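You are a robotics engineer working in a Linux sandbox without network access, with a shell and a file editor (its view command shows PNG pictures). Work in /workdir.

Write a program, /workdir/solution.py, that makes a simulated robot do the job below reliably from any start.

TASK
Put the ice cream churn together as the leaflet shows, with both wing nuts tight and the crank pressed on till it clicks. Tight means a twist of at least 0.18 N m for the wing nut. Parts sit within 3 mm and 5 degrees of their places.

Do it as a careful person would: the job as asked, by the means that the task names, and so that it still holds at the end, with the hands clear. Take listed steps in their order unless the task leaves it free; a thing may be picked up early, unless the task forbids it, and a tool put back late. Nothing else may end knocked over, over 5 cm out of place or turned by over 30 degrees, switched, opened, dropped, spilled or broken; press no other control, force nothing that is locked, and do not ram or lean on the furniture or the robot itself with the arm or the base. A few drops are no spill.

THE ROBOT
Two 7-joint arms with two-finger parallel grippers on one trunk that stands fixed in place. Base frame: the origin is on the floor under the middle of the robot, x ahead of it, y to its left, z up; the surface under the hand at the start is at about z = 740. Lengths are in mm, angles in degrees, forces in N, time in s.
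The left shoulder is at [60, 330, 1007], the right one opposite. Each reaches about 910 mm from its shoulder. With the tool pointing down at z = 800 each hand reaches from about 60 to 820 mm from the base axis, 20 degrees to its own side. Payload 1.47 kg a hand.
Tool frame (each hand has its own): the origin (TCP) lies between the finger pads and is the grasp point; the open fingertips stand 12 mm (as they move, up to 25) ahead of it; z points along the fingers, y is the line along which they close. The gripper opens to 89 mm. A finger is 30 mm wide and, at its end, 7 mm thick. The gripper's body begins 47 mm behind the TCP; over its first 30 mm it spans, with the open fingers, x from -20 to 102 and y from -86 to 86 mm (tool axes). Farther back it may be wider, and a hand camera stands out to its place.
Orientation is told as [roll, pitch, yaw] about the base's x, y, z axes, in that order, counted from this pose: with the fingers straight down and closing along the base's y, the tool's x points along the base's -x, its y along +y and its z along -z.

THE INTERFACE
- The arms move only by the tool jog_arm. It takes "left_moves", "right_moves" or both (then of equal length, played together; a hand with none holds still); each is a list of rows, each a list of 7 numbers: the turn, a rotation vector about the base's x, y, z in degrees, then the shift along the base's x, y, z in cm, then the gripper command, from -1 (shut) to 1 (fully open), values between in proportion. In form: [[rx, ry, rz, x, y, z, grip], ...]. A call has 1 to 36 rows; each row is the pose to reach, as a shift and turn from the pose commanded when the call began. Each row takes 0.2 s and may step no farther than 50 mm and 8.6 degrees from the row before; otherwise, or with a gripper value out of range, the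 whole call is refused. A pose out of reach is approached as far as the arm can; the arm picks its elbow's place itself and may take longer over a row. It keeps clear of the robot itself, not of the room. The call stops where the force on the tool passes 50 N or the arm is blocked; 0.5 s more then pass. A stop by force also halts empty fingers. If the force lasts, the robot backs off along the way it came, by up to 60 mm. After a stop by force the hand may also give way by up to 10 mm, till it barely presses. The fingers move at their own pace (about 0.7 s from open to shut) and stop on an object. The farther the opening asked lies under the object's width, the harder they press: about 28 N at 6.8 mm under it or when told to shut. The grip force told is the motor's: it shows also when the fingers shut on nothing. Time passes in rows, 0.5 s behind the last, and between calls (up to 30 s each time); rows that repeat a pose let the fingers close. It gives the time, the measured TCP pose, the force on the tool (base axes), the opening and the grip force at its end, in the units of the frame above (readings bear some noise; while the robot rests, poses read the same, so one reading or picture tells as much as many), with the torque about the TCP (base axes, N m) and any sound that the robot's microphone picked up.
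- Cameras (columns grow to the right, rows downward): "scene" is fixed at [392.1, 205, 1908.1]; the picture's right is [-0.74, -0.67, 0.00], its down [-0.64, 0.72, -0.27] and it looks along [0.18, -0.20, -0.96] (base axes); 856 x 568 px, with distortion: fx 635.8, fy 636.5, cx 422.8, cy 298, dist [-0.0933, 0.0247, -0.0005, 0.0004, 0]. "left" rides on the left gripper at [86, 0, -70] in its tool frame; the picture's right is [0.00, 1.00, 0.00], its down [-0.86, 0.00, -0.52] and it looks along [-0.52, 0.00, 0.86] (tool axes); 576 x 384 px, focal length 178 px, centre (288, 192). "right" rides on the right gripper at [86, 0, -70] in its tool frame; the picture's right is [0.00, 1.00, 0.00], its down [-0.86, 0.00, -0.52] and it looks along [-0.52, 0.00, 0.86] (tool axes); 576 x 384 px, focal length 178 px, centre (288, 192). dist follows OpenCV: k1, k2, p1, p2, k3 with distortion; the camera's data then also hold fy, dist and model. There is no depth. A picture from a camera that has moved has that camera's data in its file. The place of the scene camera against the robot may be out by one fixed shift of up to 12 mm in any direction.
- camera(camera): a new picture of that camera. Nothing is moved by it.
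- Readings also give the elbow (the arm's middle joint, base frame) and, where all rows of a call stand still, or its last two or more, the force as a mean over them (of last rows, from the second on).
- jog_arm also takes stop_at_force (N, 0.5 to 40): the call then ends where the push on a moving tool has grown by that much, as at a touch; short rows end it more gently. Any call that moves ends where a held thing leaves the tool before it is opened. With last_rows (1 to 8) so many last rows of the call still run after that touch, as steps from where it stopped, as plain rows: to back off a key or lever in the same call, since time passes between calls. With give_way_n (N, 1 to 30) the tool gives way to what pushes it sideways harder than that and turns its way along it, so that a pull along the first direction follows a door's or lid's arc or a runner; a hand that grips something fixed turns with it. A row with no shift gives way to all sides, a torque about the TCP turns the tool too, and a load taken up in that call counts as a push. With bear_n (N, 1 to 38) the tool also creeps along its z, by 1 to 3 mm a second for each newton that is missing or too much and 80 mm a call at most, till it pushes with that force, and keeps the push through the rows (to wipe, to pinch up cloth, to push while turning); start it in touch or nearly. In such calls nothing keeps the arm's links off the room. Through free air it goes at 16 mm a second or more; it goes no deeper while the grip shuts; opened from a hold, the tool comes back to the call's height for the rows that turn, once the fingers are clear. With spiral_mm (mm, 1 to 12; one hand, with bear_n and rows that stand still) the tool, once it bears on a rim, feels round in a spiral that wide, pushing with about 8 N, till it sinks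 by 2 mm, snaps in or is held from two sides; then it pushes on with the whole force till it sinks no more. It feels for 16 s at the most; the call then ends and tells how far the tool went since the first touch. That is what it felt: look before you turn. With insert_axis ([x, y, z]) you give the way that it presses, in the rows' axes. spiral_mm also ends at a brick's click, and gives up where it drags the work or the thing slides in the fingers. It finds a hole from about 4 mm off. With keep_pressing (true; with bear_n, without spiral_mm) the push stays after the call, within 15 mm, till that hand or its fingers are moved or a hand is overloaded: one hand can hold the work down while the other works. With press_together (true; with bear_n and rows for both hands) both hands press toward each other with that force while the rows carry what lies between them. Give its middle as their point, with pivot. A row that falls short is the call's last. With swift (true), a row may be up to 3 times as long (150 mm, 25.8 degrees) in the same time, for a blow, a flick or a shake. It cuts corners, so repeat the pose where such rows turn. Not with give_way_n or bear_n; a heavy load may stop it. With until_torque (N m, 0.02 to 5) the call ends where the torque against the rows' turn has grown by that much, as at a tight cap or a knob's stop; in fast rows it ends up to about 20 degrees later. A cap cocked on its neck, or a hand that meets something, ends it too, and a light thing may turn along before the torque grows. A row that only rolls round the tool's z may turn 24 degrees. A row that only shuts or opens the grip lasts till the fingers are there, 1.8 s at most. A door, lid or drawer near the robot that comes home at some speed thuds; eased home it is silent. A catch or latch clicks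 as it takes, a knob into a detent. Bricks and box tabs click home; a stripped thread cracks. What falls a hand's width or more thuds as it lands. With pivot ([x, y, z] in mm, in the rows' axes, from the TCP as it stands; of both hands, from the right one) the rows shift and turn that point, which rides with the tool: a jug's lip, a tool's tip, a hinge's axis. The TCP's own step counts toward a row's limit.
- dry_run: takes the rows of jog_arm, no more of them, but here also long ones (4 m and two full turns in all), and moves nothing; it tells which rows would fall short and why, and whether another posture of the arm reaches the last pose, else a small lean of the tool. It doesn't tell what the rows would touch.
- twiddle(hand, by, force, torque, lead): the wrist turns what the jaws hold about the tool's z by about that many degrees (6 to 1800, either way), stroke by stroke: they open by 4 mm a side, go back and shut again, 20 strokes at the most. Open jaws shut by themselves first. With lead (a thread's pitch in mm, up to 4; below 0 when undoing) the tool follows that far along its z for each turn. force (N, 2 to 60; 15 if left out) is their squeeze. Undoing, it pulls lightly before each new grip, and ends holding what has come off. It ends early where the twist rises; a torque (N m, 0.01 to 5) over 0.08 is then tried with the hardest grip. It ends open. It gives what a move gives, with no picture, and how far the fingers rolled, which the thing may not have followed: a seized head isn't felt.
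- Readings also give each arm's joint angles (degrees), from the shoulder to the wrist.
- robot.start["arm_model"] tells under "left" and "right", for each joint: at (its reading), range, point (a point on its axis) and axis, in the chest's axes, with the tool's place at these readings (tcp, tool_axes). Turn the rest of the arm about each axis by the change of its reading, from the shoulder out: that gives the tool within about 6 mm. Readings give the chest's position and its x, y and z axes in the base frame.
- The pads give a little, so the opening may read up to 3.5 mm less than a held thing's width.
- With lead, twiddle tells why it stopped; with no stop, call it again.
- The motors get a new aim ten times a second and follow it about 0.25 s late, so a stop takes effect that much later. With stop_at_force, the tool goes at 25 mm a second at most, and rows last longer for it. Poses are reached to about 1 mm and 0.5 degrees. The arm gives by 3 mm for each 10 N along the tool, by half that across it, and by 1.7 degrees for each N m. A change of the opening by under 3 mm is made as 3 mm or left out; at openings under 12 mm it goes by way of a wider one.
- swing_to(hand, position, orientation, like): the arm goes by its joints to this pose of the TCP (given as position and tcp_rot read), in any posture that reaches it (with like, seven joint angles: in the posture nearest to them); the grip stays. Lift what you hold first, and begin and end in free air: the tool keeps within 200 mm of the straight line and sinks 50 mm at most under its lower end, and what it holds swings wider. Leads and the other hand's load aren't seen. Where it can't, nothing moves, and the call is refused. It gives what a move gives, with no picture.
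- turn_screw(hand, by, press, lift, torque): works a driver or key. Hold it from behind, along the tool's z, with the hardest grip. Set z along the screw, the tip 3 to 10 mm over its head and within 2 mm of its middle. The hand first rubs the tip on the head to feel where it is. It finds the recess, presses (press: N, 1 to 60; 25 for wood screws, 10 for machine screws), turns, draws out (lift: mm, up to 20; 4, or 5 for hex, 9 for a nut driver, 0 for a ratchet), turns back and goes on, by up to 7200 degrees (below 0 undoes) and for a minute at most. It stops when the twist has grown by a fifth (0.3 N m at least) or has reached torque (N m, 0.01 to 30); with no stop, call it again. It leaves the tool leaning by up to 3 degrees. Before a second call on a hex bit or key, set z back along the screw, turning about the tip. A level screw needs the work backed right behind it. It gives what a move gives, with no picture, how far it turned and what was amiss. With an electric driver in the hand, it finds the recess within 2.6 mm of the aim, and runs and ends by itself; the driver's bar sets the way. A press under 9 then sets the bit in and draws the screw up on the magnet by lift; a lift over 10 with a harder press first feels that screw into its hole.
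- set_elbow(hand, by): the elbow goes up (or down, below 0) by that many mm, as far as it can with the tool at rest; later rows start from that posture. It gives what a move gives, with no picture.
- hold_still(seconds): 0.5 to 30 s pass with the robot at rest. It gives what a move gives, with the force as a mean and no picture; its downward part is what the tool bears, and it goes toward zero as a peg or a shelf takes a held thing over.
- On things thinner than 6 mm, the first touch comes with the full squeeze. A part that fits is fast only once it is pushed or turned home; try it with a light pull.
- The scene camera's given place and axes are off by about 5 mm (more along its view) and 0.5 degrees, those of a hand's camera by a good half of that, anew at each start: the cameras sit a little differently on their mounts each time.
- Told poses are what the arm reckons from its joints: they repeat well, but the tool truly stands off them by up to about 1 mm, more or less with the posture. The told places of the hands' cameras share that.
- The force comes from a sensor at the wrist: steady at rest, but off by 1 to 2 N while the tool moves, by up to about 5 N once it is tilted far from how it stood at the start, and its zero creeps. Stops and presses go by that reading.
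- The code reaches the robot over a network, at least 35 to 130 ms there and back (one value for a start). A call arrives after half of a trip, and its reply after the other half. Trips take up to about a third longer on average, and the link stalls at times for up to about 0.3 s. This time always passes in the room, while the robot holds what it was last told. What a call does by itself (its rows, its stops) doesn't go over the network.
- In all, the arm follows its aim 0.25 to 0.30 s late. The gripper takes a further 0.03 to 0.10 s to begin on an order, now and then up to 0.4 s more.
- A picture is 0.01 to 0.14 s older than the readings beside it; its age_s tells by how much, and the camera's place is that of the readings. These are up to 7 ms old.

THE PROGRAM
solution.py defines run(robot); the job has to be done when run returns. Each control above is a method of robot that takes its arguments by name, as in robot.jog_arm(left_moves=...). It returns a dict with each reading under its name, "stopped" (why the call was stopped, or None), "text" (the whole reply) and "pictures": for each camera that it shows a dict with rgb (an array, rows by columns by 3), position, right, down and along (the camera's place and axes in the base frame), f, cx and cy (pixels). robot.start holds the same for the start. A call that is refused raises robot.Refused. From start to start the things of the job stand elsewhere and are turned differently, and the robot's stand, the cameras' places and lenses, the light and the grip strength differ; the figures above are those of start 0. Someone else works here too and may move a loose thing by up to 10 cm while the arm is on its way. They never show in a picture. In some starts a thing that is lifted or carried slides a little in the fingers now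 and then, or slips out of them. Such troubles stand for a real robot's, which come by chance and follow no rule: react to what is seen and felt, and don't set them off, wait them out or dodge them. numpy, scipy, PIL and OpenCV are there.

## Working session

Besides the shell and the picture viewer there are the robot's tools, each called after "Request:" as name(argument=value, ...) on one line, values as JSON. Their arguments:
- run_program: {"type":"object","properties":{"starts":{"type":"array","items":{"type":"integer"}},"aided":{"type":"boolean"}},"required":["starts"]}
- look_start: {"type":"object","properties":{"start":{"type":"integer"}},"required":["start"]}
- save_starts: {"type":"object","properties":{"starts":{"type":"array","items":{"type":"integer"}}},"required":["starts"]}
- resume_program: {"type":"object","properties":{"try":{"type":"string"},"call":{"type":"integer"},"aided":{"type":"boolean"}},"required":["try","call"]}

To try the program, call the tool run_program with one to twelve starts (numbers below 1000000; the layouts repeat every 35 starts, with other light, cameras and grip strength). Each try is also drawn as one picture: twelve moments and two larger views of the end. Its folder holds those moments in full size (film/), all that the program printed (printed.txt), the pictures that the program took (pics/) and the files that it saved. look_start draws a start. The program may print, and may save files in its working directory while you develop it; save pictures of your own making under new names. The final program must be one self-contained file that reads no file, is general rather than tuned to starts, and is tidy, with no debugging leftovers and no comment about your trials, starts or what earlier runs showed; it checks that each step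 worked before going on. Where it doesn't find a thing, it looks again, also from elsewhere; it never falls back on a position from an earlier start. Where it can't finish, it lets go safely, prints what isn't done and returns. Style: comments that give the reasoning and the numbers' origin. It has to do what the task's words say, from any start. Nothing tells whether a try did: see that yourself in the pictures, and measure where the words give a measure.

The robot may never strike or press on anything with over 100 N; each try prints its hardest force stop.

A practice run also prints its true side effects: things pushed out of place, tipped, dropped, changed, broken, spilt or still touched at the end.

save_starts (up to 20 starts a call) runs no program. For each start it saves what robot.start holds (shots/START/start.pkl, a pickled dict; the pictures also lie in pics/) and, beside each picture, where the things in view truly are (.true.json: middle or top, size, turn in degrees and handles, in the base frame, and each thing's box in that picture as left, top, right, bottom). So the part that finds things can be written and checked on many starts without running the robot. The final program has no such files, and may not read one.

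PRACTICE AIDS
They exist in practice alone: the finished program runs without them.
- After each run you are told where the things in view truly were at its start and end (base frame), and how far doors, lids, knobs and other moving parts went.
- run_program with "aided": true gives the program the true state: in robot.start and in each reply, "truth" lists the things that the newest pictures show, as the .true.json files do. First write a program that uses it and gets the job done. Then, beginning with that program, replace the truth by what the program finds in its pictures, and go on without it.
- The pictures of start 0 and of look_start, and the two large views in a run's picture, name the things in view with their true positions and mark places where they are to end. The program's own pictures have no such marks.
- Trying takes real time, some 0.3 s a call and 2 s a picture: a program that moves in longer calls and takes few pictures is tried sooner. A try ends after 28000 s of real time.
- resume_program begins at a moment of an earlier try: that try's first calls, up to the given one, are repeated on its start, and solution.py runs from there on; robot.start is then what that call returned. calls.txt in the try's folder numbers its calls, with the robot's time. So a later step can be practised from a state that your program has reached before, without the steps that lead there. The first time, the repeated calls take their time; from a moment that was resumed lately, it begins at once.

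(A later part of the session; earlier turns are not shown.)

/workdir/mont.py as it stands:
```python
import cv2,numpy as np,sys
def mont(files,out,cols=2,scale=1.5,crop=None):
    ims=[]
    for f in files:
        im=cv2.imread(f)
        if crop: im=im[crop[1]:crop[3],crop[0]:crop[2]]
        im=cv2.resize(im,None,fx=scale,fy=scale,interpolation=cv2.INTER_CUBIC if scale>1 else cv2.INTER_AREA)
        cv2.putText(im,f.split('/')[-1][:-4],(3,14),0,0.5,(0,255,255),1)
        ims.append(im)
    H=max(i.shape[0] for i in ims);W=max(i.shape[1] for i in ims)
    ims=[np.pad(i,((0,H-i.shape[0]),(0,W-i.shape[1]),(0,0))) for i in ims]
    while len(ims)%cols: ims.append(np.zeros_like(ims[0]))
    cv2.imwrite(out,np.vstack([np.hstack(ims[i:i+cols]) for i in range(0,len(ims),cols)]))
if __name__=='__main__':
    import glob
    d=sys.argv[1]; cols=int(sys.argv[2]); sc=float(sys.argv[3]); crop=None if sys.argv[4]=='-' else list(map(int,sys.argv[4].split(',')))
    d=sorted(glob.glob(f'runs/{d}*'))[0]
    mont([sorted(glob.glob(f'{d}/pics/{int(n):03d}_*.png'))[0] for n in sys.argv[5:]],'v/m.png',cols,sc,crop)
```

View /workdir/v/m.png

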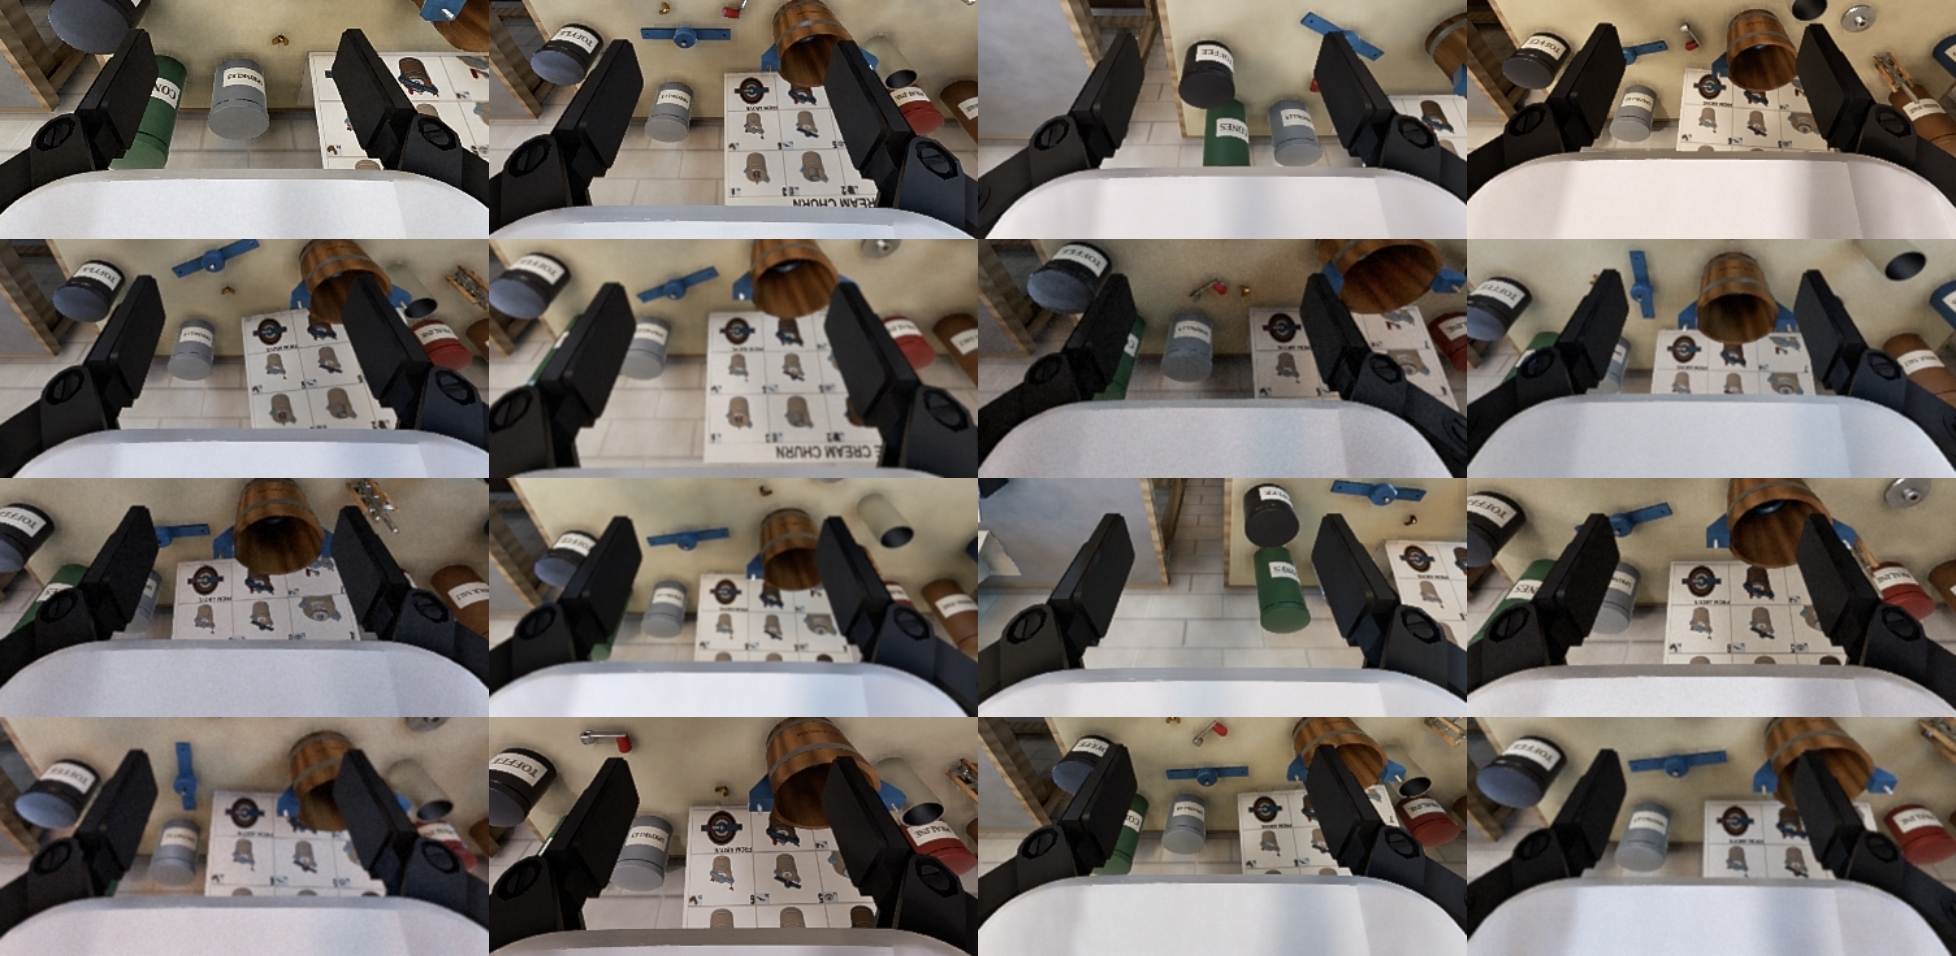

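```bash
cd /workdir; mkdir -p src
cat > dev.py <<'EOF'
import numpy as np, pickle, os
from scipy.spatial.transform import Rotation as Rot
np.set_printoptions(precision=2,suppress=True,linewidth=200)
R0=np.diag([-1.,1,-1]); RD=np.diag([1.,-1,-1])
SH={'left':np.array([60,330,1007.]),'right':np.array([60,-330,1007.])}
def att(az,tilt=0,roll=0): return Rot.from_euler('ZYX',[az,-tilt,roll],degrees=True).as_matrix()@RD
def told(e): return Rot.from_euler('xyz',e,degrees=True).as_matrix()@R0
def radial(h,p): return np.degrees(np.arctan2(p[1]-SH[h][1],p[0]-SH[h][0]))
class B:
    def __init__(s,robot):
        s.r=robot; s.last=robot.start; s.g={h:s.last[h+'_opening']/44.45-1 if s.last[h+'_gripper_force']<1 else -1 for h in SH}; s.log=[]
        for h in SH: s.g[h]=float(np.clip(s.g[h],-1,1))
    def pose(s,h): return np.array(s.last[h+'_position']),told(s.last[h+'_tcp_rot'])
    def ang(s,h):
        p,R=s.pose(h); a=Rot.from_matrix(R@RD).as_euler('ZYX',degrees=True); a[1]*=-1
        g=radial(h,p)+s.last[h+'_joint angles'][6]; a[0]+=360*np.round((g-a[0])/360); return a
    def say(s,h,m=''):
        L=s.last; print(f"{L['t']:.1f} {h[0]} {m} p",np.array(L[h+'_position']),s.ang(h),'F',np.array(L[h+'_wrist_force']),'M',np.array(L[h+'_moment']),'o',L[h+'_opening'],L[h+'_gripper_force'],'J',np.round(L[h+'_joint angles']).astype(int),L['stopped'],{k:v for k,v in L.items() if not k.startswith(('left_','right_','chest','left joints','right joints')) and k not in('t','text','stopped','pictures','truth','arm_model')})
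    def jog(s,h,rows,m='',**k):
        s.last=s.r.jog_arm(**{h+'_moves':[[float(x) for x in r] for r in rows]},**k); s.say(h,m); return s.last
    def go(s,h,p,az=None,tilt=0,roll=0,step=40,dstep=7.5,hold=0,**k):
        p=np.array(p,float)
        for _ in range(5):
            p0,Ra=s.pose(h); a0=s.ang(h); a1=a0 if az is None else np.array([az,tilt,roll],float)
            n=int(max(np.linalg.norm(p-p0)/step,np.linalg.norm(a1-a0)/dstep))+1
            rows=[[*Rot.from_matrix(att(*(a0+(a1-a0)*i/n))@Ra.T).as_rotvec(degrees=True),*((p-p0)*i/n/10),s.g[h]] for i in range(1,n+1)]
            rows+=[rows[-1]]*hold
            s.jog(h,rows[:36],f'go {p}',**k)
            if len(rows)<=36 or s.last['stopped']: break
        return s.last
    def by(s,h,d,**k): return s.go(h,s.pose(h)[0]+d,**k)
    def grip(s,h,w):
        s.g[h]=float(np.clip(w/44.45-1,-1,1)); return s.jog(h,[[0]*6+[s.g[h]]],f'grip {w}')
    def pic(s,c,tag=''):
        r=s.r.camera(camera=c); P=dict(r['pictures'][c]); P['cam']=c; P['tag']=tag; P['truth']=r.get('truth')
        P['read']={k:v for k,v in s.last.items() if k not in('pictures','text','arm_model','truth')}
        s.log.append(P); print('pic',len(s.log)-1,c,tag); return P
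    def save(s): pickle.dump(s.log,open('log.pkl','wb'))
    def truth(s,name,T=None): return [t for t in (T or s.r.start['truth']) if t['name']==name]
EOF
cat > solution.py <<'EOF'
import sys; sys.path.insert(0,'/workdir')
from dev import *
def run(robot):
    b=B(robot)
    def look(h,p,az,t=0,tag=''):
        b.go(h,p,az,t); b.pic(h,tag)
    h='right'
    b.go(h,[500,-330,1000],0)
    for w in [89,70,50,34,20,10,0,89]:
        b.grip(h,w); b.pic(h,f'open{w}')
    # precision test
    for d in [[.5,0,0],[.5,0,0],[0,.5,0],[0,0,-.5],[-1,0,0],[0,-1,0],[0,0,0],[0,0,0]]:
        b.by(h,d)
    for k in range(3): b.go(h,[520,-300,980],0)
    # pail
    for p,az,t in [([600,0,940],0,0),([600,0,930],0,20),([640,0,930],0,30),([560,0,990],0,10),([660,-60,930],90,0),([640,-96,915],60,15),([655,0,940],140,0),([655,-30,960],-60,0),([620,-96,912],0,20)]:
        look(h,p,az,t,'pail')
    b.go(h,[520,-96,960],0,0)
    look(h,[500,-96,850],0,-15,'pail side')
    b.go(h,[480,-96,940],0,0)
    for p,az,t in [([440,0,820],-21,15),([420,6,800],-21,5),([478,-16,810],69,0),([478,-16,810],159,0),([490,-70,790],110,-10)]:
        look(h,p,az,t,'bridge')
    b.go(h,[490,-100,950],0,0); b.go(h,[620,-260,950],0,0)
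    for p,az,t in [([620,-225,775],16,10),([670,-212,790],16,30),([689,-212,790],-74,0),([689,-250,790],-120,0),([620,-325,762],0,0),([655,-325,765],10,31),([680,-325,765],100,0),([680,-325,765],-80,0)]:
        look(h,p,az,t,'crank/nut')
    b.go(h,[500,-330,1000],0)
    # hands look at each other
    b.go(h,[450,-100,950],90,0)
    h='left'
    b.go(h,[450,450,1006],0)
    for w in [89,34,0,89]:
        b.grip(h,w); b.pic(h,f'open{w}')
    for p,az,t in [([530,313,915],0,10),([591,313,905],-90,0),([591,313,905],90,0),([700,240,900],-10,25),([720,235,880],-10,31),([520,220,930],-20,5)]:
        look(h,p,az,t,'left things')
    b.go(h,[480,209,930],0,0)
    look(h,[520,190,800],0,10,'lid')
    b.go(h,[450,250,960],0,0)
    b.go('right',[450,-100,900],0,0)
    look(h,[450,180,1060],-90,90,'gripper')
    b.go('right',[450,-100,900],90,0); b.pic(h,'gripper')
    b.grip('right',0); b.pic(h,'gripper')
    b.pic('scene')
    b.save()
EOF
```

```text
(no output)
```

Request:
run_program(starts=[0])

```text
start 0: the program ran to its end; ended at 94 s after 121 calls; force stops 0; side effects: none; picture: runs/004_start0/film.png
truly, at the start (base frame, mm): cream can middle [753.0, 233.0, 792.0], turned -37.0 degrees; dasher middle [591.0, 313.0, 809.0], turned 73.0 degrees; can lid middle [579.0, 209.0, 752.0], turned 76.0 degrees; gear bridge middle [478.0, -16.0, 761.0], turned 69.0 degrees; wing nut middle [680.0, -325.0, 747.0], turned -80.0 degrees; wing nut middle [826.0, -259.0, 747.0], turned 85.0 degrees; crank middle [689.0, -212.0, 752.0], turned 106.0 degrees; wafer tin middle [715.0, 560.0, 800.0], turned -62.0 degrees; toffee tin middle [715.0, -560.0, 790.0], turned -118.0 degrees; ice cream pail middle [655.0, 0.0, 816.0], turned -90.0 degrees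; sprinkle crock middle [935.0, -345.0, 800.0], turned -107.0 degrees; cone tin middle [925.0, -520.0, 830.0], turned -116.0 degrees
truly, at the end (base frame, mm): cream can middle [753.0, 233.0, 792.0], turned -37.0 degrees; dasher middle [591.0, 313.0, 809.0], turned 73.0 degrees; can lid middle [579.0, 209.0, 752.0], turned 76.0 degrees; gear bridge middle [478.0, -16.0, 761.0], turned 69.0 degrees; wing nut middle [680.0, -325.0, 747.0], turned -80.0 degrees; wing nut middle [826.0, -259.0, 747.0], turned 85.0 degrees; crank middle [689.0, -212.0, 752.0], turned 106.0 degrees; toffee tin middle [715.0, -560.0, 790.0], turned -118.0 degrees; ice cream pail middle [655.0, 0.0, 816.0], turned -90.0 degrees; sprinkle crock middle [935.0, -345.0, 800.0], turned -107.0 degrees
go [591. 313. 905.] p [590.7 313.2 905.1] [89.8 -0.1  0.1] F [0.1 0.  0.1] M [-0.02  0.01 -0.01] o 88.9 0.1 J [ 16  16 -15 108   5  57  88] None {}
pic 37 left left things
79.0 l go [700. 240. 900.] p [699.9 239.6 900.2] [-10.1  24.8   0.1] F [0.3 0.  0. ] M [-0.01  0.05 -0.01] o 88.9 0.1 J [  3  23   6 108  -3  25   0] None {}
pic 38 left left things
80.1 l go [720. 235. 880.] p [720.  235.4 879.7] [-9.9 30.9 -0.1] F [-0.1 -0.1  0. ] M [0. 0. 0.] o 88.9 0.0 J [  3  27   5 108  -3  14   0] None {}
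pic 39 left left things
82.0 l go [520. 220. 930.] p [519.9 220.  929.8] [-19.6   5.6  -0. ] F [ 0.3  0.  -0.2] M [ 0.    0.06 -0.01] o 88.9 0.1 J [  2  -1  11 126   1  50  -7] None {}
pic 40 left left things
83.3 l go [480. 209. 930.] p [479.9 208.8 930.4] [-0.2 -0.3 -0.1] F [0.1 0.  0. ] M [ 0.    0.01 -0.01] o 88.9 0.0 J [  4  -4  12 127   1  57  15] None {}
84.8 l go [520. 190. 800.] p [520.2 190.  800.6] [-0.2 10.   0.2] F [-0.4 -0.1  0.6] M [ 0.   -0.04 -0.02] o 88.9 0.1 J [  6  14  10 134 -14  23  28] None {}
pic 41 left lid
86.5 l go [450. 250. 960.] p [450.5 249.8 959.2] [ 0.   0.1 -0.1] F [0.  0.1 0.2] M [-0.03 -0.01  0.  ] o 88.9 0.1 J [  1 -13  10 132   3  61  10] None {}
87.3 r go [ 450. -100.  900.] p [ 556.1 -329.5 1015.8] [-135.4    0.2   -0.6] F [ 0.1 -0.6 -0.1] M [0.09 0.02 0.  ] o 88.9 0.0 J [ 133  -94  -46   97  -88  134 -176] None {'right hand out of reach, approached as far as the arm can': 'row 1 (row 1: joint 7 at its end (1 is at the shoulder); short by 15.0 mm and 7.0 degrees)'}
/workdir/dev.py:20: UserWarning: Gimbal lock detected. Setting third angle to zero since it is not possible to uniquely determine all angles.
  s.last=s.r.jog_arm(**{h+'_moves':[[float(x) for x in r] for r in rows]},**k); s.say(h,m); return s.last
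91.4 l go [ 450.  180. 1060.] p [ 450.2  180.7 1060.3] [-90.2  90.    0. ] F [-0.2  0.   0. ] M [-0.02  0.    0.03] o 88.9 0.0 J [  82  -66  -82  140   33   50 -107] None {}
pic 42 left gripper
92.3 r go [ 450. -100.  900.] p [ 556.1 -329.6 1015.8] [-135.4    0.2   -0.7] F [0.1 0.  0.2] M [0.01 0.02 0.  ] o 88.9 0.1 J [ 133  -94  -46   97  -88  134 -176] None {'right hand out of reach, approached as far as the arm can': 'row 1 (row 1: joint 7 at its end (1 is at the shoulder); short by 9.0 mm and 7.0 degrees)'}
pic 43 left gripper
93.8 r grip 0 p [ 556.1 -329.6 1015.8] [-135.4    0.2   -0.7] F [0.1 0.1 0.2] M [-0.01  0.01  0.  ] o 0.0 23.0 J [ 133  -94  -46   97  -88  134 -176] None {}
pic 44 left gripper
pic 45 scene
```

```bash
cd /workdir; grep -v '^pic' runs/004_start0/printed.txt | sed 's/F \[.*o 88.9//; s/  */ /g' | cut -c1-230 | sed -n '1,64p'
```

```text
2.2 r go [ 500. -330. 1000.] p [ 556.5 -332.8 1022.8] [-135.8 -0.1 -0.2] 0.1 J [ 135 -95 -43 96 -90 137 -176] None {'right hand out of reach, approached as far as the arm can': 'row 7 (row 7: joint 7 at its end (1 is at the should
3.0 r grip 89 p [ 556.5 -332.7 1022.7] [-135.9 0.1 -0.2] 0.1 J [ 135 -95 -43 96 -90 137 -176] None {}
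4.3 r grip 70 p [ 556.5 -332.7 1022.7] [-135.8 0.1 -0.2] F [-0.1 -0.2 0. ] M [ 0.02 -0.02 0.01] o 69.8 0.0 J [ 135 -95 -43 96 -90 137 -176] None {}
5.5 r grip 50 p [ 556.5 -332.7 1022.7] [-135.8 0.1 -0.2] F [ 0. -0.3 0. ] M [0.05 0. 0.01] o 50.0 0.1 J [ 135 -95 -43 96 -90 137 -176] None {}
6.6 r grip 34 p [ 556.5 -332.7 1022.7] [-135.8 0.1 -0.2] F [-0.1 -0.3 -0.1] M [ 0.05 -0.03 0.01] o 33.8 0.1 J [ 135 -95 -43 96 -90 137 -176] None {}
7.8 r grip 20 p [ 556.5 -332.7 1022.7] [-135.8 0.1 -0.2] F [ 0. -0.2 0. ] M [ 0.03 -0.01 0. ] o 20.2 0.0 J [ 135 -95 -43 96 -90 137 -176] None {}
8.9 r grip 10 p [ 556.5 -332.7 1022.7] [-135.8 0.1 -0.2] F [ 0. -0.2 0. ] M [0.04 0. 0. ] o 10.1 0.0 J [ 135 -95 -43 96 -90 137 -176] None {}
10.0 r grip 0 p [ 556.5 -332.7 1022.7] [-135.8 0.1 -0.2] F [ 0. -0.1 0. ] M [0.02 0. 0. ] o 0.0 22.6 J [ 135 -95 -43 96 -90 137 -176] None {}
11.5 r grip 89 p [ 556.5 -332.7 1022.8] [-135.8 0.1 -0.2] 0.0 J [ 135 -95 -43 96 -90 137 -176] None {}
12.5 r go [ 557. -332.7 1022.8] p [ 557.2 -331.7 1022.6] [-135.8 0.1 -0.2] 0.0 J [ 135 -95 -43 96 -90 137 -176] None {}
13.3 r go [ 557.7 -331.7 1022.6] p [ 557.1 -331.8 1022.7] [-135.8 0.1 -0.2] 0.1 J [ 135 -95 -43 96 -90 137 -176] None {}
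14.1 r go [ 557.1 -331.3 1022.7] p [ 557.1 -332.2 1022.6] [-135.9 -0. -0.1] 0.1 J [ 134 -94 -44 96 -90 136 -176] None {}
15.0 r go [ 557.1 -332.2 1022.1] p [ 557.3 -331.6 1022.4] [-135.8 0.1 -0.2] 0.1 J [ 134 -94 -44 96 -90 136 -176] None {}
15.8 r go [ 556.3 -331.6 1022.4] p [ 557.3 -331.6 1022.4] [-135.8 0.1 -0.2] 0.2 J [ 134 -94 -44 96 -90 136 -176] None {}
16.6 r go [ 557.3 -332.6 1022.4] p [ 556.3 -332.3 1022.4] [-135.8 -0. -0.2] 0.1 J [ 134 -94 -44 96 -90 136 -176] None {}
17.5 r go [ 556.3 -332.3 1022.4] p [ 556.4 -332.3 1022.4] [-135.8 0.1 -0.2] 0.1 J [ 134 -94 -44 96 -90 136 -176] None {}
18.3 r go [ 556.4 -332.3 1022.4] p [ 556.4 -332.3 1022.4] [-135.8 0.1 -0.2] 0.0 J [ 134 -94 -44 96 -90 136 -176] None {}
19.1 r go [ 520. -300. 980.] p [ 556.4 -332.3 1022.4] [-135.8 0.1 -0.2] 0.0 J [ 134 -94 -44 96 -90 136 -176] None {'right hand out of reach, approached as far as the arm can': 'row 1 (row 1: joint 7 at its end (1 is at the shoulde
20.0 r go [ 520. -300. 980.] p [ 556.4 -332.3 1022.4] [-135.8 0.1 -0.2] 0.0 J [ 134 -94 -44 96 -90 136 -176] None {'right hand out of reach, approached as far as the arm can': 'row 1 (row 1: joint 7 at its end (1 is at the shoulde
20.8 r go [ 520. -300. 980.] p [ 556.4 -332.3 1022.4] [-135.8 0.1 -0.2] 0.1 J [ 134 -94 -44 96 -90 136 -176] None {'right hand out of reach, approached as far as the arm can': 'row 1 (row 1: joint 7 at its end (1 is at the shoulde
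21.6 r go [600. 0. 940.] p [ 556.4 -332.3 1022.4] [-135.8 0.1 -0.2] 0.0 J [ 134 -94 -44 96 -90 136 -176] None {'right hand out of reach, approached as far as the arm can': 'row 1 (row 1: joint 7 at its end (1 is at the shoulder); 
22.6 r go [600. 0. 930.] p [ 556.4 -332.3 1022.4] [-135.8 0.1 -0.2] 0.0 J [ 134 -94 -44 96 -90 136 -176] None {'right hand out of reach, approached as far as the arm can': 'row 1 (row 1: joint 7 at its end (1 is at the shoulder); 
23.5 r go [640. 0. 930.] p [ 556.4 -332.3 1022.4] [-135.8 0.1 -0.2] 0.0 J [ 134 -94 -44 96 -90 136 -176] None {'right hand out of reach, approached as far as the arm can': 'row 1 (row 1: joint 7 at its end (1 is at the shoulder); 
24.4 r go [560. 0. 990.] p [ 556.4 -332.3 1022.4] [-135.8 0.1 -0.2] 0.0 J [ 134 -94 -44 96 -90 136 -176] None {'right hand out of reach, approached as far as the arm can': 'row 1 (row 1: joint 7 at its end (1 is at the shoulder); 
25.4 r go [660. -60. 930.] p [ 556.4 -332.3 1022.4] [-135.8 0.1 -0.2] 0.1 J [ 134 -94 -44 96 -90 136 -176] None {'right hand out of reach, approached as far as the arm can': 'row 1 (row 1: joint 7 at its end (1 is at the shoulder)
26.3 r go [640. -96. 915.] p [ 556.4 -332.3 1022.4] [-135.8 0.1 -0.2] 0.0 J [ 134 -94 -44 96 -90 136 -176] None {'right hand out of reach, approached as far as the arm can': 'row 1 (row 1: joint 7 at its end (1 is at the shoulder)
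27.3 r go [655. 0. 940.] p [ 556.4 -332.3 1022.4] [-135.8 0.1 -0.2] 0.1 J [ 134 -94 -44 96 -90 136 -176] None {'right hand out of reach, approached as far as the arm can': 'row 1 (row 1: joint 7 at its end (1 is at the shoulder); 
28.1 r go [655. 0. 940.] p [ 556.4 -332.3 1022.4] [-135.8 0.1 -0.2] 0.1 J [ 134 -94 -44 96 -90 136 -176] None {'right hand out of reach, approached as far as the arm can': 'row 1 (row 1: joint 7 at its end (1 is at the shoulder); 
28.9 r go [655. 0. 940.] p [ 556.4 -332.3 1022.4] [-135.8 0.1 -0.2] 0.1 J [ 134 -94 -44 96 -90 136 -176] None {'right hand out of reach, approached as far as the arm can': 'row 1 (row 1: joint 7 at its end (1 is at the shoulder); 
29.8 r go [655. 0. 940.] p [ 556.4 -332.3 1022.4] [-135.8 0.1 -0.2] 0.0 J [ 134 -94 -44 96 -90 136 -176] None {'right hand out of reach, approached as far as the arm can': 'row 1 (row 1: joint 7 at its end (1 is at the shoulder); 
30.6 r go [655. 0. 940.] p [ 556.4 -332.3 1022.4] [-135.8 0.1 -0.2] 0.1 J [ 134 -94 -44 96 -90 136 -176] None {'right hand out of reach, approached as far as the arm can': 'row 1 (row 1: joint 7 at its end (1 is at the shoulder); 
31.5 r go [655. -30. 960.] p [ 556.7 -332. 1020.7] [-135.8 -0. -0.2] 0.1 J [ 136 -96 -42 96 -92 138 -176] None {'right hand out of reach, approached as far as the arm can': 'row 1 (row 1: joint 7 at its end (1 is at the shoulder);
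32.5 r go [620. -96. 912.] p [ 556.7 -332.1 1020.7] [-135.8 0.1 -0.2] 0.0 J [ 136 -96 -42 96 -92 138 -176] None {'right hand out of reach, approached as far as the arm can': 'row 1 (row 1: joint 7 at its end (1 is at the shoulder)
33.4 r go [520. -96. 960.] p [ 556.7 -332.1 1020.7] [-135.8 0.1 -0.2] 0.0 J [ 136 -96 -42 96 -92 138 -176] None {'right hand out of reach, approached as far as the arm can': 'row 1 (row 1: joint 7 at its end (1 is at the shoulder)
34.2 r go [500. -96. 850.] p [ 556.7 -332.1 1020.7] [-135.8 -0. -0.2] 0.1 J [ 136 -96 -42 96 -92 138 -176] None {'right hand out of reach, approached as far as the arm can': 'row 1 (row 1: joint 7 at its end (1 is at the shoulder)
35.2 r go [480. -96. 940.] p [ 556.7 -332.1 1020.7] [-135.8 -0. -0.2] 0.1 J [ 136 -96 -42 96 -92 138 -176] None {'right hand out of reach, approached as far as the arm can': 'row 1 (row 1: joint 7 at its end (1 is at the shoulder)
36.0 r go [440. 0. 820.] p [ 555.9 -331.1 1019.5] [-135.8 0.1 -0.1] 0.1 J [ 135 -96 -43 97 -91 137 -175] None {'right hand out of reach, approached as far as the arm can': 'row 1 (row 1: joint 7 at its end (1 is at the shoulder); 
36.9 r go [420. 6. 800.] p [ 555.5 -330.4 1018.5] [-135.8 0.1 -0.2] 0.0 J [ 134 -94 -45 97 -89 135 -175] None {'right hand out of reach, approached as far as the arm can': 'row 1 (row 1: joint 7 at its end (1 is at the shoulder); 
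37.9 r go [478. -16. 810.] p [ 555.6 -330.3 1018.5] [-135.8 0.1 -0.2] 0.0 J [ 134 -94 -45 97 -89 135 -175] None {'right hand out of reach, approached as far as the arm can': 'row 1 (row 1: joint 7 at its end (1 is at the shoulder)
38.8 r go [478. -16. 810.] p [ 555.5 -330.3 1018.6] [-135.8 0.1 -0.2] 0.1 J [ 134 -94 -45 97 -89 135 -175] None {'right hand out of reach, approached as far as the arm can': 'row 1 (row 1: joint 7 at its end (1 is at the shoulder)
39.6 r go [478. -16. 810.] p [ 555.6 -330.3 1018.6] [-135.8 0.1 -0.2] 0.0 J [ 134 -94 -45 97 -89 135 -175] None {'right hand out of reach, approached as far as the arm can': 'row 1 (row 1: joint 7 at its end (1 is at the shoulder)
40.5 r go [478. -16. 810.] p [ 555.5 -330.3 1018.6] [-135.8 0.1 -0.2] 0.0 J [ 134 -94 -45 97 -89 135 -175] None {'right hand out of reach, approached as far as the arm can': 'row 1 (row 1: joint 7 at its end (1 is at the shoulder)
41.3 r go [478. -16. 810.] p [ 555.5 -330.3 1018.6] [-135.8 0.1 -0.2] 0.0 J [ 134 -94 -45 97 -89 135 -175] None {'right hand out of reach, approached as far as the arm can': 'row 1 (row 1: joint 7 at its end (1 is at the shoulder)
42.1 r go [478. -16. 810.] p [ 555.6 -330.3 1018.6] [-135.8 0.1 -0.2] 0.2 J [ 134 -94 -45 97 -89 135 -175] None {'right hand out of reach, approached as far as the arm can': 'row 1 (row 1: joint 7 at its end (1 is at the shoulder)
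43.1 r go [490. -70. 790.] p [ 555.6 -330.3 1018.6] [-135.8 0.1 -0.2] 0.0 J [ 134 -94 -45 97 -89 135 -175] None {'right hand out of reach, approached as far as the arm can': 'row 1 (row 1: joint 7 at its end (1 is at the shoulder)
44.0 r go [ 490. -100. 950.] p [ 555.5 -330.3 1018.6] [-135.8 0.1 -0.2] 0.1 J [ 134 -94 -45 97 -89 135 -175] None {'right hand out of reach, approached as far as the arm can': 'row 1 (row 1: joint 7 at its end (1 is at the shoulde
44.9 r go [ 620. -260. 950.] p [ 555.5 -330.3 1018.6] [-135.8 0.1 -0.2] 0.1 J [ 134 -94 -45 97 -89 135 -175] None {'right hand out of reach, approached as far as the arm can': 'row 1 (row 1: joint 7 at its end (1 is at the shoulde
45.7 r go [ 620. -225. 775.] p [ 555.6 -330.3 1018.6] [-135.8 0.1 -0.2] 0.0 J [ 134 -94 -45 97 -89 135 -175] None {'right hand out of reach, approached as far as the arm can': 'row 1 (row 1: joint 7 at its end (1 is at the shoulde
46.6 r go [ 670. -212. 790.] p [ 555.6 -330.3 1018.6] [-135.8 0.1 -0.2] 0.1 J [ 134 -94 -45 97 -89 135 -175] None {'right hand out of reach, approached as far as the arm can': 'row 1 (row 1: joint 7 at its end (1 is at the shoulde
47.5 r go [ 689. -212. 790.] p [ 555.5 -330.3 1018.6] [-135.8 0.1 -0.2] 0.1 J [ 134 -94 -45 97 -89 135 -175] None {'right hand out of reach, approached as far as the arm can': 'row 1 (row 1: joint 7 at its end (1 is at the shoulde
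48.5 r go [ 689. -250. 790.] p [ 556.5 -330.4 1015.3] [-135.5 0.2 -0.6] 0.1 J [ 133 -94 -46 97 -88 134 -176] None {'right hand out of reach, approached as far as the arm can': 'row 1 (row 1: joint 7 at its end (1 is at the shoulde
49.4 r go [ 620. -325. 762.] p [ 556.3 -329.9 1015.5] [-135.4 0.2 -0.7] 0.1 J [ 133 -94 -46 97 -88 134 -176] None {'right hand out of reach, approached as far as the arm can': 'row 1 (row 1: joint 7 at its end (1 is at the shoulde
50.4 r go [ 655. -325. 765.] p [ 556.3 -329.9 1015.5] [-135.4 0.2 -0.7] 0.0 J [ 133 -94 -46 97 -88 134 -176] None {'right hand out of reach, approached as far as the arm can': 'row 1 (row 1: joint 7 at its end (1 is at the shoulde
51.3 r go [ 680. -325. 765.] p [ 556.3 -329.9 1015.5] [-135.4 0.2 -0.7] 0.0 J [ 133 -94 -46 97 -88 134 -176] None {'right hand out of reach, approached as far as the arm can': 'row 1 (row 1: joint 7 at its end (1 is at the shoulde
52.2 r go [ 680. -325. 765.] p [ 556.3 -329.9 1015.5] [-135.4 0.2 -0.7] 0.0 J [ 133 -94 -46 97 -88 134 -176] None {'right hand out of reach, approached as far as the arm can': 'row 1 (row 1: joint 7 at its end (1 is at the shoulde
53.1 r go [ 500. -330. 1000.] p [ 556.3 -329.9 1015.5] [-135.4 0.2 -0.6] 0.1 J [ 133 -94 -46 97 -88 134 -176] None {'right hand out of reach, approached as far as the arm can': 'row 1 (row 1: joint 7 at its end (1 is at the should
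54.0 r go [ 450. -100. 950.] p [ 556.3 -329.9 1015.5] [-135.4 0.2 -0.7] 0.1 J [ 133 -94 -46 97 -88 134 -176] None {'right hand out of reach, approached as far as the arm can': 'row 1 (row 1: joint 7 at its end (1 is at the shoulde
59.6 l go [ 450. 450. 1006.] p [ 449.8 450.5 1006.2] [-0. -0. 0.] 0.0 J [ -6 -13 -10 124 -2 69 -15] None {}
60.5 l grip 89 p [ 449.7 450.5 1006.1] [ 0. -0. 0.1] 0.0 J [ -6 -13 -10 124 -3 69 -15] None {}
61.8 l grip 34 p [ 449.7 450.5 1006.1] [ 0.1 -0. 0.1] F [0. 0. 0.3] M [ 0. 0.01 -0.01] o 33.8 0.0 J [ -6 -13 -10 124 -3 69 -15] None {}
63.1 l grip 0 p [ 449.7 450.5 1006.1] [ 0.1 -0. 0.1] F [ 0. -0.1 0.2] M [ 0.01 0. -0.01] o 0.0 22.9 J [ -6 -13 -10 124 -3 69 -15] None {}
64.6 l grip 89 p [ 449.7 450.5 1006.1] [ 0.1 -0. 0.1] 0.0 J [ -6 -13 -10 124 -3 69 -15] None {}
66.4 l go [530. 313. 915.] p [530.3 312.9 914.8] [0.1 9.8 0. ] 0.0 J [ 2 -2 0 132 0 41 3] None {}
69.7 l go [591. 313. 905.] p [591.2 312.9 904.8] [-90.1 0.4 -0.3] 0.1 J [ -2 15 4 108 -1 57 -88] None {}
```

```bash
cd /workdir; python3 - <<'EOF'
s=open('dev.py').read()
s=s.replace("g=radial(h,p)+s.last[h+'_joint angles'][6]","g=radial(h,p)+(1 if h=='left' else -1)*s.last[h+'_joint angles'][6]")
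a=s.index("        L=s.last; print("); e=s.index("    def jog(")
s=s[:a]+'''        L=s.last; f=lambda v,n=1:' '.join(f'{x:.{n}f}' for x in v)
        ex={k[:30]:str(v)[:160] for k,v in L.items() if not k.startswith(('left_','right_','chest','left joints','right joints')) and k not in('t','text','stopped','pictures','truth','arm_model')}
        print(f"{L['t']:.0f} {h[0]} {m}|p {f(L[h+'_position'])}|a {f(s.ang(h))}|F {f(L[h+'_wrist_force'])}|M {f(L[h+'_moment'],2)}|o {L[h+'_opening']} {L[h+'_gripper_force']:.0f}|J {f(L[h+'_joint angles'],0)}|",L['stopped'] or '',ex or '')
'''+s[e:]
s=s.replace("f'go {p}'","'go '+' '.join(f'{x:.1f}' for x in p)")
s=s.replace("import numpy as np, pickle, os","import numpy as np, pickle, os, warnings\nwarnings.simplefilter('ignore')")
open('dev.py','w').write(s)
s=open('solution.py').read()
s=s.replace("look(h,[450,180,1060],-90,90,'gripper')","look(h,[450,180,1060],-90,80,'gripper')")
open('solution.py','w').write(s)
EOF
```

```text
(no output)
```

Request:
run_program(starts=[0], aided=true)

```text
start 0: the program ran to its end; ended at 147 s after 113 calls; force stops 0; side effects: none; picture: runs/005_start0/film.png
truly, at the start (base frame, mm): cream can middle [753.0, 233.0, 792.0], turned -37.0 degrees; dasher middle [591.0, 313.0, 809.0], turned 73.0 degrees; can lid middle [579.0, 209.0, 752.0], turned 76.0 degrees; gear bridge middle [478.0, -16.0, 761.0], turned 69.0 degrees; wing nut middle [680.0, -325.0, 747.0], turned -80.0 degrees; wing nut middle [826.0, -259.0, 747.0], turned 85.0 degrees; crank middle [689.0, -212.0, 752.0], turned 106.0 degrees; wafer tin middle [715.0, 560.0, 800.0], turned -62.0 degrees; toffee tin middle [715.0, -560.0, 790.0], turned -118.0 degrees; ice cream pail middle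 [655.0, 0.0, 816.0], turned -90.0 degrees; sprinkle crock middle [935.0, -345.0, 800.0], turned -107.0 degrees; cone tin middle [925.0, -520.0, 830.0], turned -116.0 degrees
truly, at the end (base frame, mm): cream can middle [753.0, 233.0, 792.0], turned -37.0 degrees; dasher middle [591.0, 313.0, 809.0], turned 73.0 degrees; can lid middle [579.0, 209.0, 752.0], turned 76.0 degrees; gear bridge middle [478.0, -16.0, 761.0], turned 69.0 degrees; wing nut middle [680.0, -325.0, 747.0], turned -80.0 degrees; wing nut middle [826.0, -259.0, 747.0], turned 85.0 degrees; crank middle [689.0, -211.0, 752.0], turned 106.0 degrees; ice cream pail middle [655.0, 0.0, 816.0], turned -90.0 degrees
 l grip 89|p 450.0 450.1 1006.0|a 0.0 -0.1 -0.0|F 0.0 0.2 0.1|M -0.04 0.00 -0.01|o 88.9 0|J -6 -13 -10 124 -3 69 -15|  
pic 31 left open89
108 l grip 34|p 450.0 450.1 1006.0|a 0.1 -0.1 -0.0|F -0.1 0.0 0.1|M -0.01 -0.01 0.00|o 33.8 0|J -6 -13 -10 124 -3 69 -15|  
pic 32 left open34
110 l grip 0|p 450.0 450.1 1006.0|a 0.1 -0.1 -0.0|F -0.1 0.1 0.1|M -0.02 -0.01 0.00|o 0.0 23|J -6 -13 -10 124 -3 69 -15|  
pic 33 left open0
111 l grip 89|p 450.0 450.1 1006.0|a 0.1 -0.1 -0.0|F 0.0 0.0 0.1|M -0.01 0.00 -0.01|o 88.9 0|J -6 -13 -10 124 -3 69 -15|  
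pic 34 left open89
113 l go 530.0 313.0 915.0|p 530.0 312.3 914.3|a 0.0 9.9 0.2|F 0.3 0.1 0.2|M -0.04 0.04 -0.01|o 88.9 0|J 2 -3 0 132 -1 41 3|  
pic 35 left left things
116 l go 591.0 313.0 905.0|p 591.0 313.4 905.5|a -90.1 -0.0 -0.3|F -0.1 -0.1 0.1|M 0.01 -0.01 -0.01|o 88.9 0|J -2 15 4 108 -1 57 -88|  
pic 36 left left things
122 l go 591.0 313.0 905.0|p 591.0 313.6 905.3|a 90.1 0.3 0.0|F 0.1 0.1 0.0|M -0.02 0.00 0.00|o 88.9 0|J 16 16 -15 108 4 57 89|  
pic 37 left left things
126 l go 700.0 240.0 900.0|p 699.9 238.2 899.5|a -10.0 24.8 -0.0|F -0.1 0.2 0.2|M -0.04 0.01 -0.03|o 88.9 0|J 3 23 6 107 -3 25 -0|  
pic 38 left left things
127 l go 720.0 235.0 880.0|p 720.7 236.1 882.4|a -10.0 31.1 0.1|F 0.3 0.5 0.5|M -0.07 0.02 -0.05|o 88.9 0|J 3 27 5 109 -4 13 0|  
pic 39 left left things
129 l go 520.0 220.0 930.0|p 518.4 220.2 928.3|a -20.2 5.3 0.0|F 0.1 0.2 0.0|M -0.02 0.01 0.00|o 88.9 0|J 2 -1 11 126 1 50 -8|  
pic 40 left left things
130 l go 480.0 209.0 930.0|p 480.8 208.9 929.7|a 0.1 -0.1 -0.1|F 0.1 -0.1 0.1|M 0.00 0.01 -0.01|o 88.9 0|J 3 -4 13 127 1 56 15|  
132 l go 520.0 190.0 800.0|p 520.4 189.5 800.6|a 0.2 9.7 0.0|F -0.1 0.0 0.3|M -0.02 0.00 -0.01|o 88.9 0|J 6 14 11 134 -13 24 28|  
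pic 41 left lid
134 l go 450.0 250.0 960.0|p 450.2 251.0 958.6|a -0.2 0.2 0.1|F 0.0 0.0 0.2|M 0.00 0.00 0.00|o 88.9 0|J 1 -13 10 132 2 61 9|  
137 r go 450.0 -100.0 900.0|p 450.8 -100.5 900.1|a 0.1 -0.1 -0.1|F 0.5 -0.4 0.0|M 0.06 0.08 -0.01|o 88.9 0|J 113 24 -88 125 29 58 9|  
142 l go 450.0 180.0 1060.0|p 450.3 179.5 1060.2|a -90.4 80.1 0.2|F -0.2 -0.1 0.1|M -0.01 0.00 0.03|o 88.9 0|J 78 -51 -76 138 38 55 -108|  
pic 42 left gripper
145 r go 450.0 -100.0 900.0|p 450.1 -100.1 900.1|a 89.8 -0.0 0.0|F 0.3 -0.3 0.1|M 0.04 0.06 0.00|o 88.9 0|J 105 6 -75 127 7 52 -65|  
pic 43 left gripper
147 r grip 0|p 450.0 -100.1 900.0|a 89.8 -0.0 0.0|F 0.5 0.0 0.1|M 0.01 0.09 -0.01|o 0.0 23|J 105 6 -75 127 7 52 -65|  
pic 44 left gripper
pic 45 scene
```

```bash
cd /workdir; grep -v '^pic' runs/005_start0/printed.txt | sed 's/|F .*|J/|J/' | cut -c1-200 | sed -n '1p;9,50p'; cat > lm.py <<'EOF'
import pickle,sys,glob,cv2,numpy as np
def load(run): return pickle.load(open(sorted(glob.glob(f'/workdir/runs/{run}*'))[0]+'/log.pkl','rb'))
def tile(ims,cols,out='/workdir/v/m.png'):
    H=max(i.shape[0] for i in ims);W=max(i.shape[1] for i in ims)
    ims=[np.pad(i,((0,H-i.shape[0]),(0,W-i.shape[1]),(0,0))) for i in ims]
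    while len(ims)%cols: ims.append(np.zeros_like(ims[0]))
    cv2.imwrite(out,np.vstack([np.hstack(ims[i:i+cols]) for i in range(0,len(ims),cols)])[...,::-1])
if __name__=='__main__':
    L=load(sys.argv[1]); cols=int(sys.argv[2]); sc=float(sys.argv[3]); c=None if sys.argv[4]=='-' else list(map(int,sys.argv[4].split(',')))
    ims=[]
    for n in sys.argv[5:]:
        im=L[int(n)]['rgb']
        if c: im=im[c[1]:c[3],c[0]:c[2]]
        im=cv2.resize(np.ascontiguousarray(im),None,fx=sc,fy=sc,interpolation=cv2.INTER_CUBIC if sc>1 else cv2.INTER_AREA)
        cv2.putText(im,n,(3,14),0,0.5,(255,255,0),1); ims.append(im)
    tile(ims,cols)
EOF
python3 lm.py 005 3 1.1 - 8 9 10 12 13 17 42 43 44
```

```text
6 r go 500.0 -330.0 1000.0|p 500.2 -329.5 999.9|a -0.2 -0.0 0.0|J 65 -14 -60 119 -13 69 11|  
15 r grip 89|p 500.4 -329.8 1000.1|a -0.1 -0.0 0.0|J 65 -14 -60 118 -13 69 11|  
16 r go 500.9 -329.8 1000.1|p 500.4 -329.8 1000.1|a -0.1 -0.0 0.0|J 65 -14 -60 118 -13 69 11|  
17 r go 500.9 -329.8 1000.1|p 501.2 -330.4 1000.0|a -0.1 -0.0 0.0|J 65 -14 -60 118 -13 69 11|  
17 r go 501.2 -329.9 1000.0|p 501.0 -328.9 1000.1|a -0.1 -0.0 0.0|J 65 -14 -60 118 -13 69 11|  
18 r go 501.0 -328.9 999.6|p 501.0 -329.0 1000.1|a -0.1 -0.0 0.0|J 65 -14 -60 118 -13 69 11|  
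19 r go 500.0 -329.0 1000.1|p 500.2 -329.6 1000.0|a -0.1 -0.0 0.0|J 65 -14 -60 118 -13 69 11|  
20 r go 500.2 -330.6 1000.0|p 499.3 -330.2 1000.0|a -0.1 -0.0 0.0|J 65 -14 -60 119 -13 69 11|  
21 r go 499.3 -330.2 1000.0|p 499.3 -330.2 999.9|a -0.1 -0.0 0.0|J 65 -14 -60 119 -13 69 11|  
22 r go 499.3 -330.2 999.9|p 499.3 -330.2 999.9|a -0.1 -0.0 0.0|J 65 -14 -60 119 -13 69 11|  
23 r go 520.0 -300.0 980.0|p 521.3 -301.0 979.9|a -0.1 -0.1 0.0|J 68 -4 -64 117 -4 65 7|  
24 r go 520.0 -300.0 980.0|p 519.1 -299.0 979.8|a 0.4 -0.0 0.1|J 68 -5 -63 117 -5 65 7|  
24 r go 520.0 -300.0 980.0|p 520.5 -299.7 980.1|a -0.2 -0.0 0.1|J 68 -4 -63 117 -4 65 7|  
27 r go 600.0 0.0 940.0|p 600.2 -1.3 940.3|a -0.2 -0.0 0.1|J 60 42 -45 73 29 76 16|  
29 r go 600.0 0.0 930.0|p 599.5 0.5 929.7|a -0.0 20.1 -0.4|J 79 33 -54 99 22 44 21|  
31 r go 640.0 0.0 930.0|p 639.8 0.1 930.0|a 0.2 29.8 -0.1|J 78 37 -54 100 22 32 21|  
32 r go 560.0 0.0 990.0|p 560.1 0.1 989.8|a 0.3 10.5 0.3|J 80 27 -56 93 20 63 21|  
35 r go 660.0 -60.0 930.0|p 660.7 -59.7 931.5|a 89.6 -0.2 -0.3|J 42 44 -30 64 21 76 -75|  
37 r go 640.0 -96.0 915.0|p 639.1 -96.7 913.3|a 60.3 15.0 0.0|J 48 29 -35 96 33 53 -61|  
40 r go 655.0 0.0 940.0|p 655.7 -0.1 939.9|a 139.8 -0.2 0.1|J 39 50 -21 50 16 82 -117|  
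46 r go 655.0 -30.0 960.0|p 654.7 -29.3 960.4|a -60.1 -0.0 0.0|J 50 52 -51 53 38 88 72|  
49 r go 620.0 -96.0 912.0|p 619.4 -95.7 911.3|a 0.4 20.2 -0.4|J 74 29 -55 109 24 37 9|  
50 r go 520.0 -96.0 960.0|p 520.6 -96.1 961.3|a -0.2 -0.2 0.1|J 81 17 -60 106 17 66 15|  
52 r go 500.0 -96.0 850.0|p 500.6 -96.4 849.7|a 0.1 -14.9 0.3|J 67 33 -50 103 31 72 4|  
53 r go 480.0 -96.0 940.0|p 479.6 -95.8 939.6|a -0.1 0.2 -0.3|J 90 8 -63 117 8 59 24|  
54 r go 440.0 0.0 820.0|p 440.3 -0.4 819.8|a -20.9 14.9 -0.1|J 102 28 -58 126 18 34 55|  
56 r go 420.0 6.0 800.0|p 419.3 6.6 800.5|a -21.2 4.9 -0.1|J 93 27 -49 124 25 38 48|  
59 r go 478.0 -16.0 810.0|p 478.6 -15.9 810.1|a 69.1 -0.1 0.4|J 63 25 -28 115 17 44 -44|  
62 r go 478.0 -16.0 810.0|p 477.5 -15.6 809.8|a 159.1 -0.1 0.0|J 50 23 -13 116 8 42 -127|  
64 r go 490.0 -70.0 790.0|p 490.5 -70.8 789.7|a 110.0 -9.7 -0.1|J 61 26 -28 119 4 41 -78|  
68 r go 490.0 -100.0 950.0|p 489.9 -99.6 950.5|a -0.1 -0.2 0.1|J 72 6 -46 114 5 61 24|  
70 r go 620.0 -260.0 950.0|p 620.3 -259.8 950.1|a 0.0 -0.1 -0.1|J 47 26 -49 95 21 69 -6|  
72 r go 620.0 -225.0 775.0|p 619.8 -226.6 774.9|a 15.7 9.9 -0.2|J 43 35 -34 113 36 32 -30|  
73 r go 670.0 -212.0 790.0|p 669.8 -211.7 789.9|a 16.3 30.2 0.2|J 29 34 -14 113 62 7 -57|  
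76 r go 689.0 -212.0 790.0|p 689.2 -211.4 790.7|a -74.0 -0.1 -0.1|J 44 58 -52 79 47 65 61|  
78 r go 689.0 -250.0 790.0|p 688.7 -250.1 788.9|a -120.1 0.1 0.0|J 45 61 -58 81 53 67 100|  
83 r go 620.0 -325.0 762.0|p 619.7 -325.0 762.1|a 0.3 -0.0 0.1|J 39 44 -44 105 40 48 -25|  
84 r go 655.0 -325.0 765.0|p 655.3 -324.9 765.3|a 9.8 30.8 0.1|J 19 34 -14 114 84 8 -82|  
88 r go 680.0 -325.0 765.0|p 680.2 -324.4 765.3|a 100.2 0.5 -0.2|J 19 46 -24 88 23 50 -113|  
94 r go 680.0 -325.0 765.0|p 680.0 -325.6 764.8|a -80.2 -0.1 -0.0|J 38 59 -53 86 51 62 53|  
96 r go 500.0 -330.0 1000.0|p 499.9 -330.2 999.2|a 0.1 0.1 0.2|J 109 17 -116 119 17 70 -14|  
100 r go 450.0 -100.0 950.0|p 449.8 -100.7 949.8|a 89.7 -0.3 -0.1|J 134 9 -106 122 9 60 -66|  
106 l go 450.0 450.0 1006.0|p 449.8 450.1 1005.8|a -0.1 -0.1 0.1|J -6 -13 -10 124 -3 69 -15|  
```

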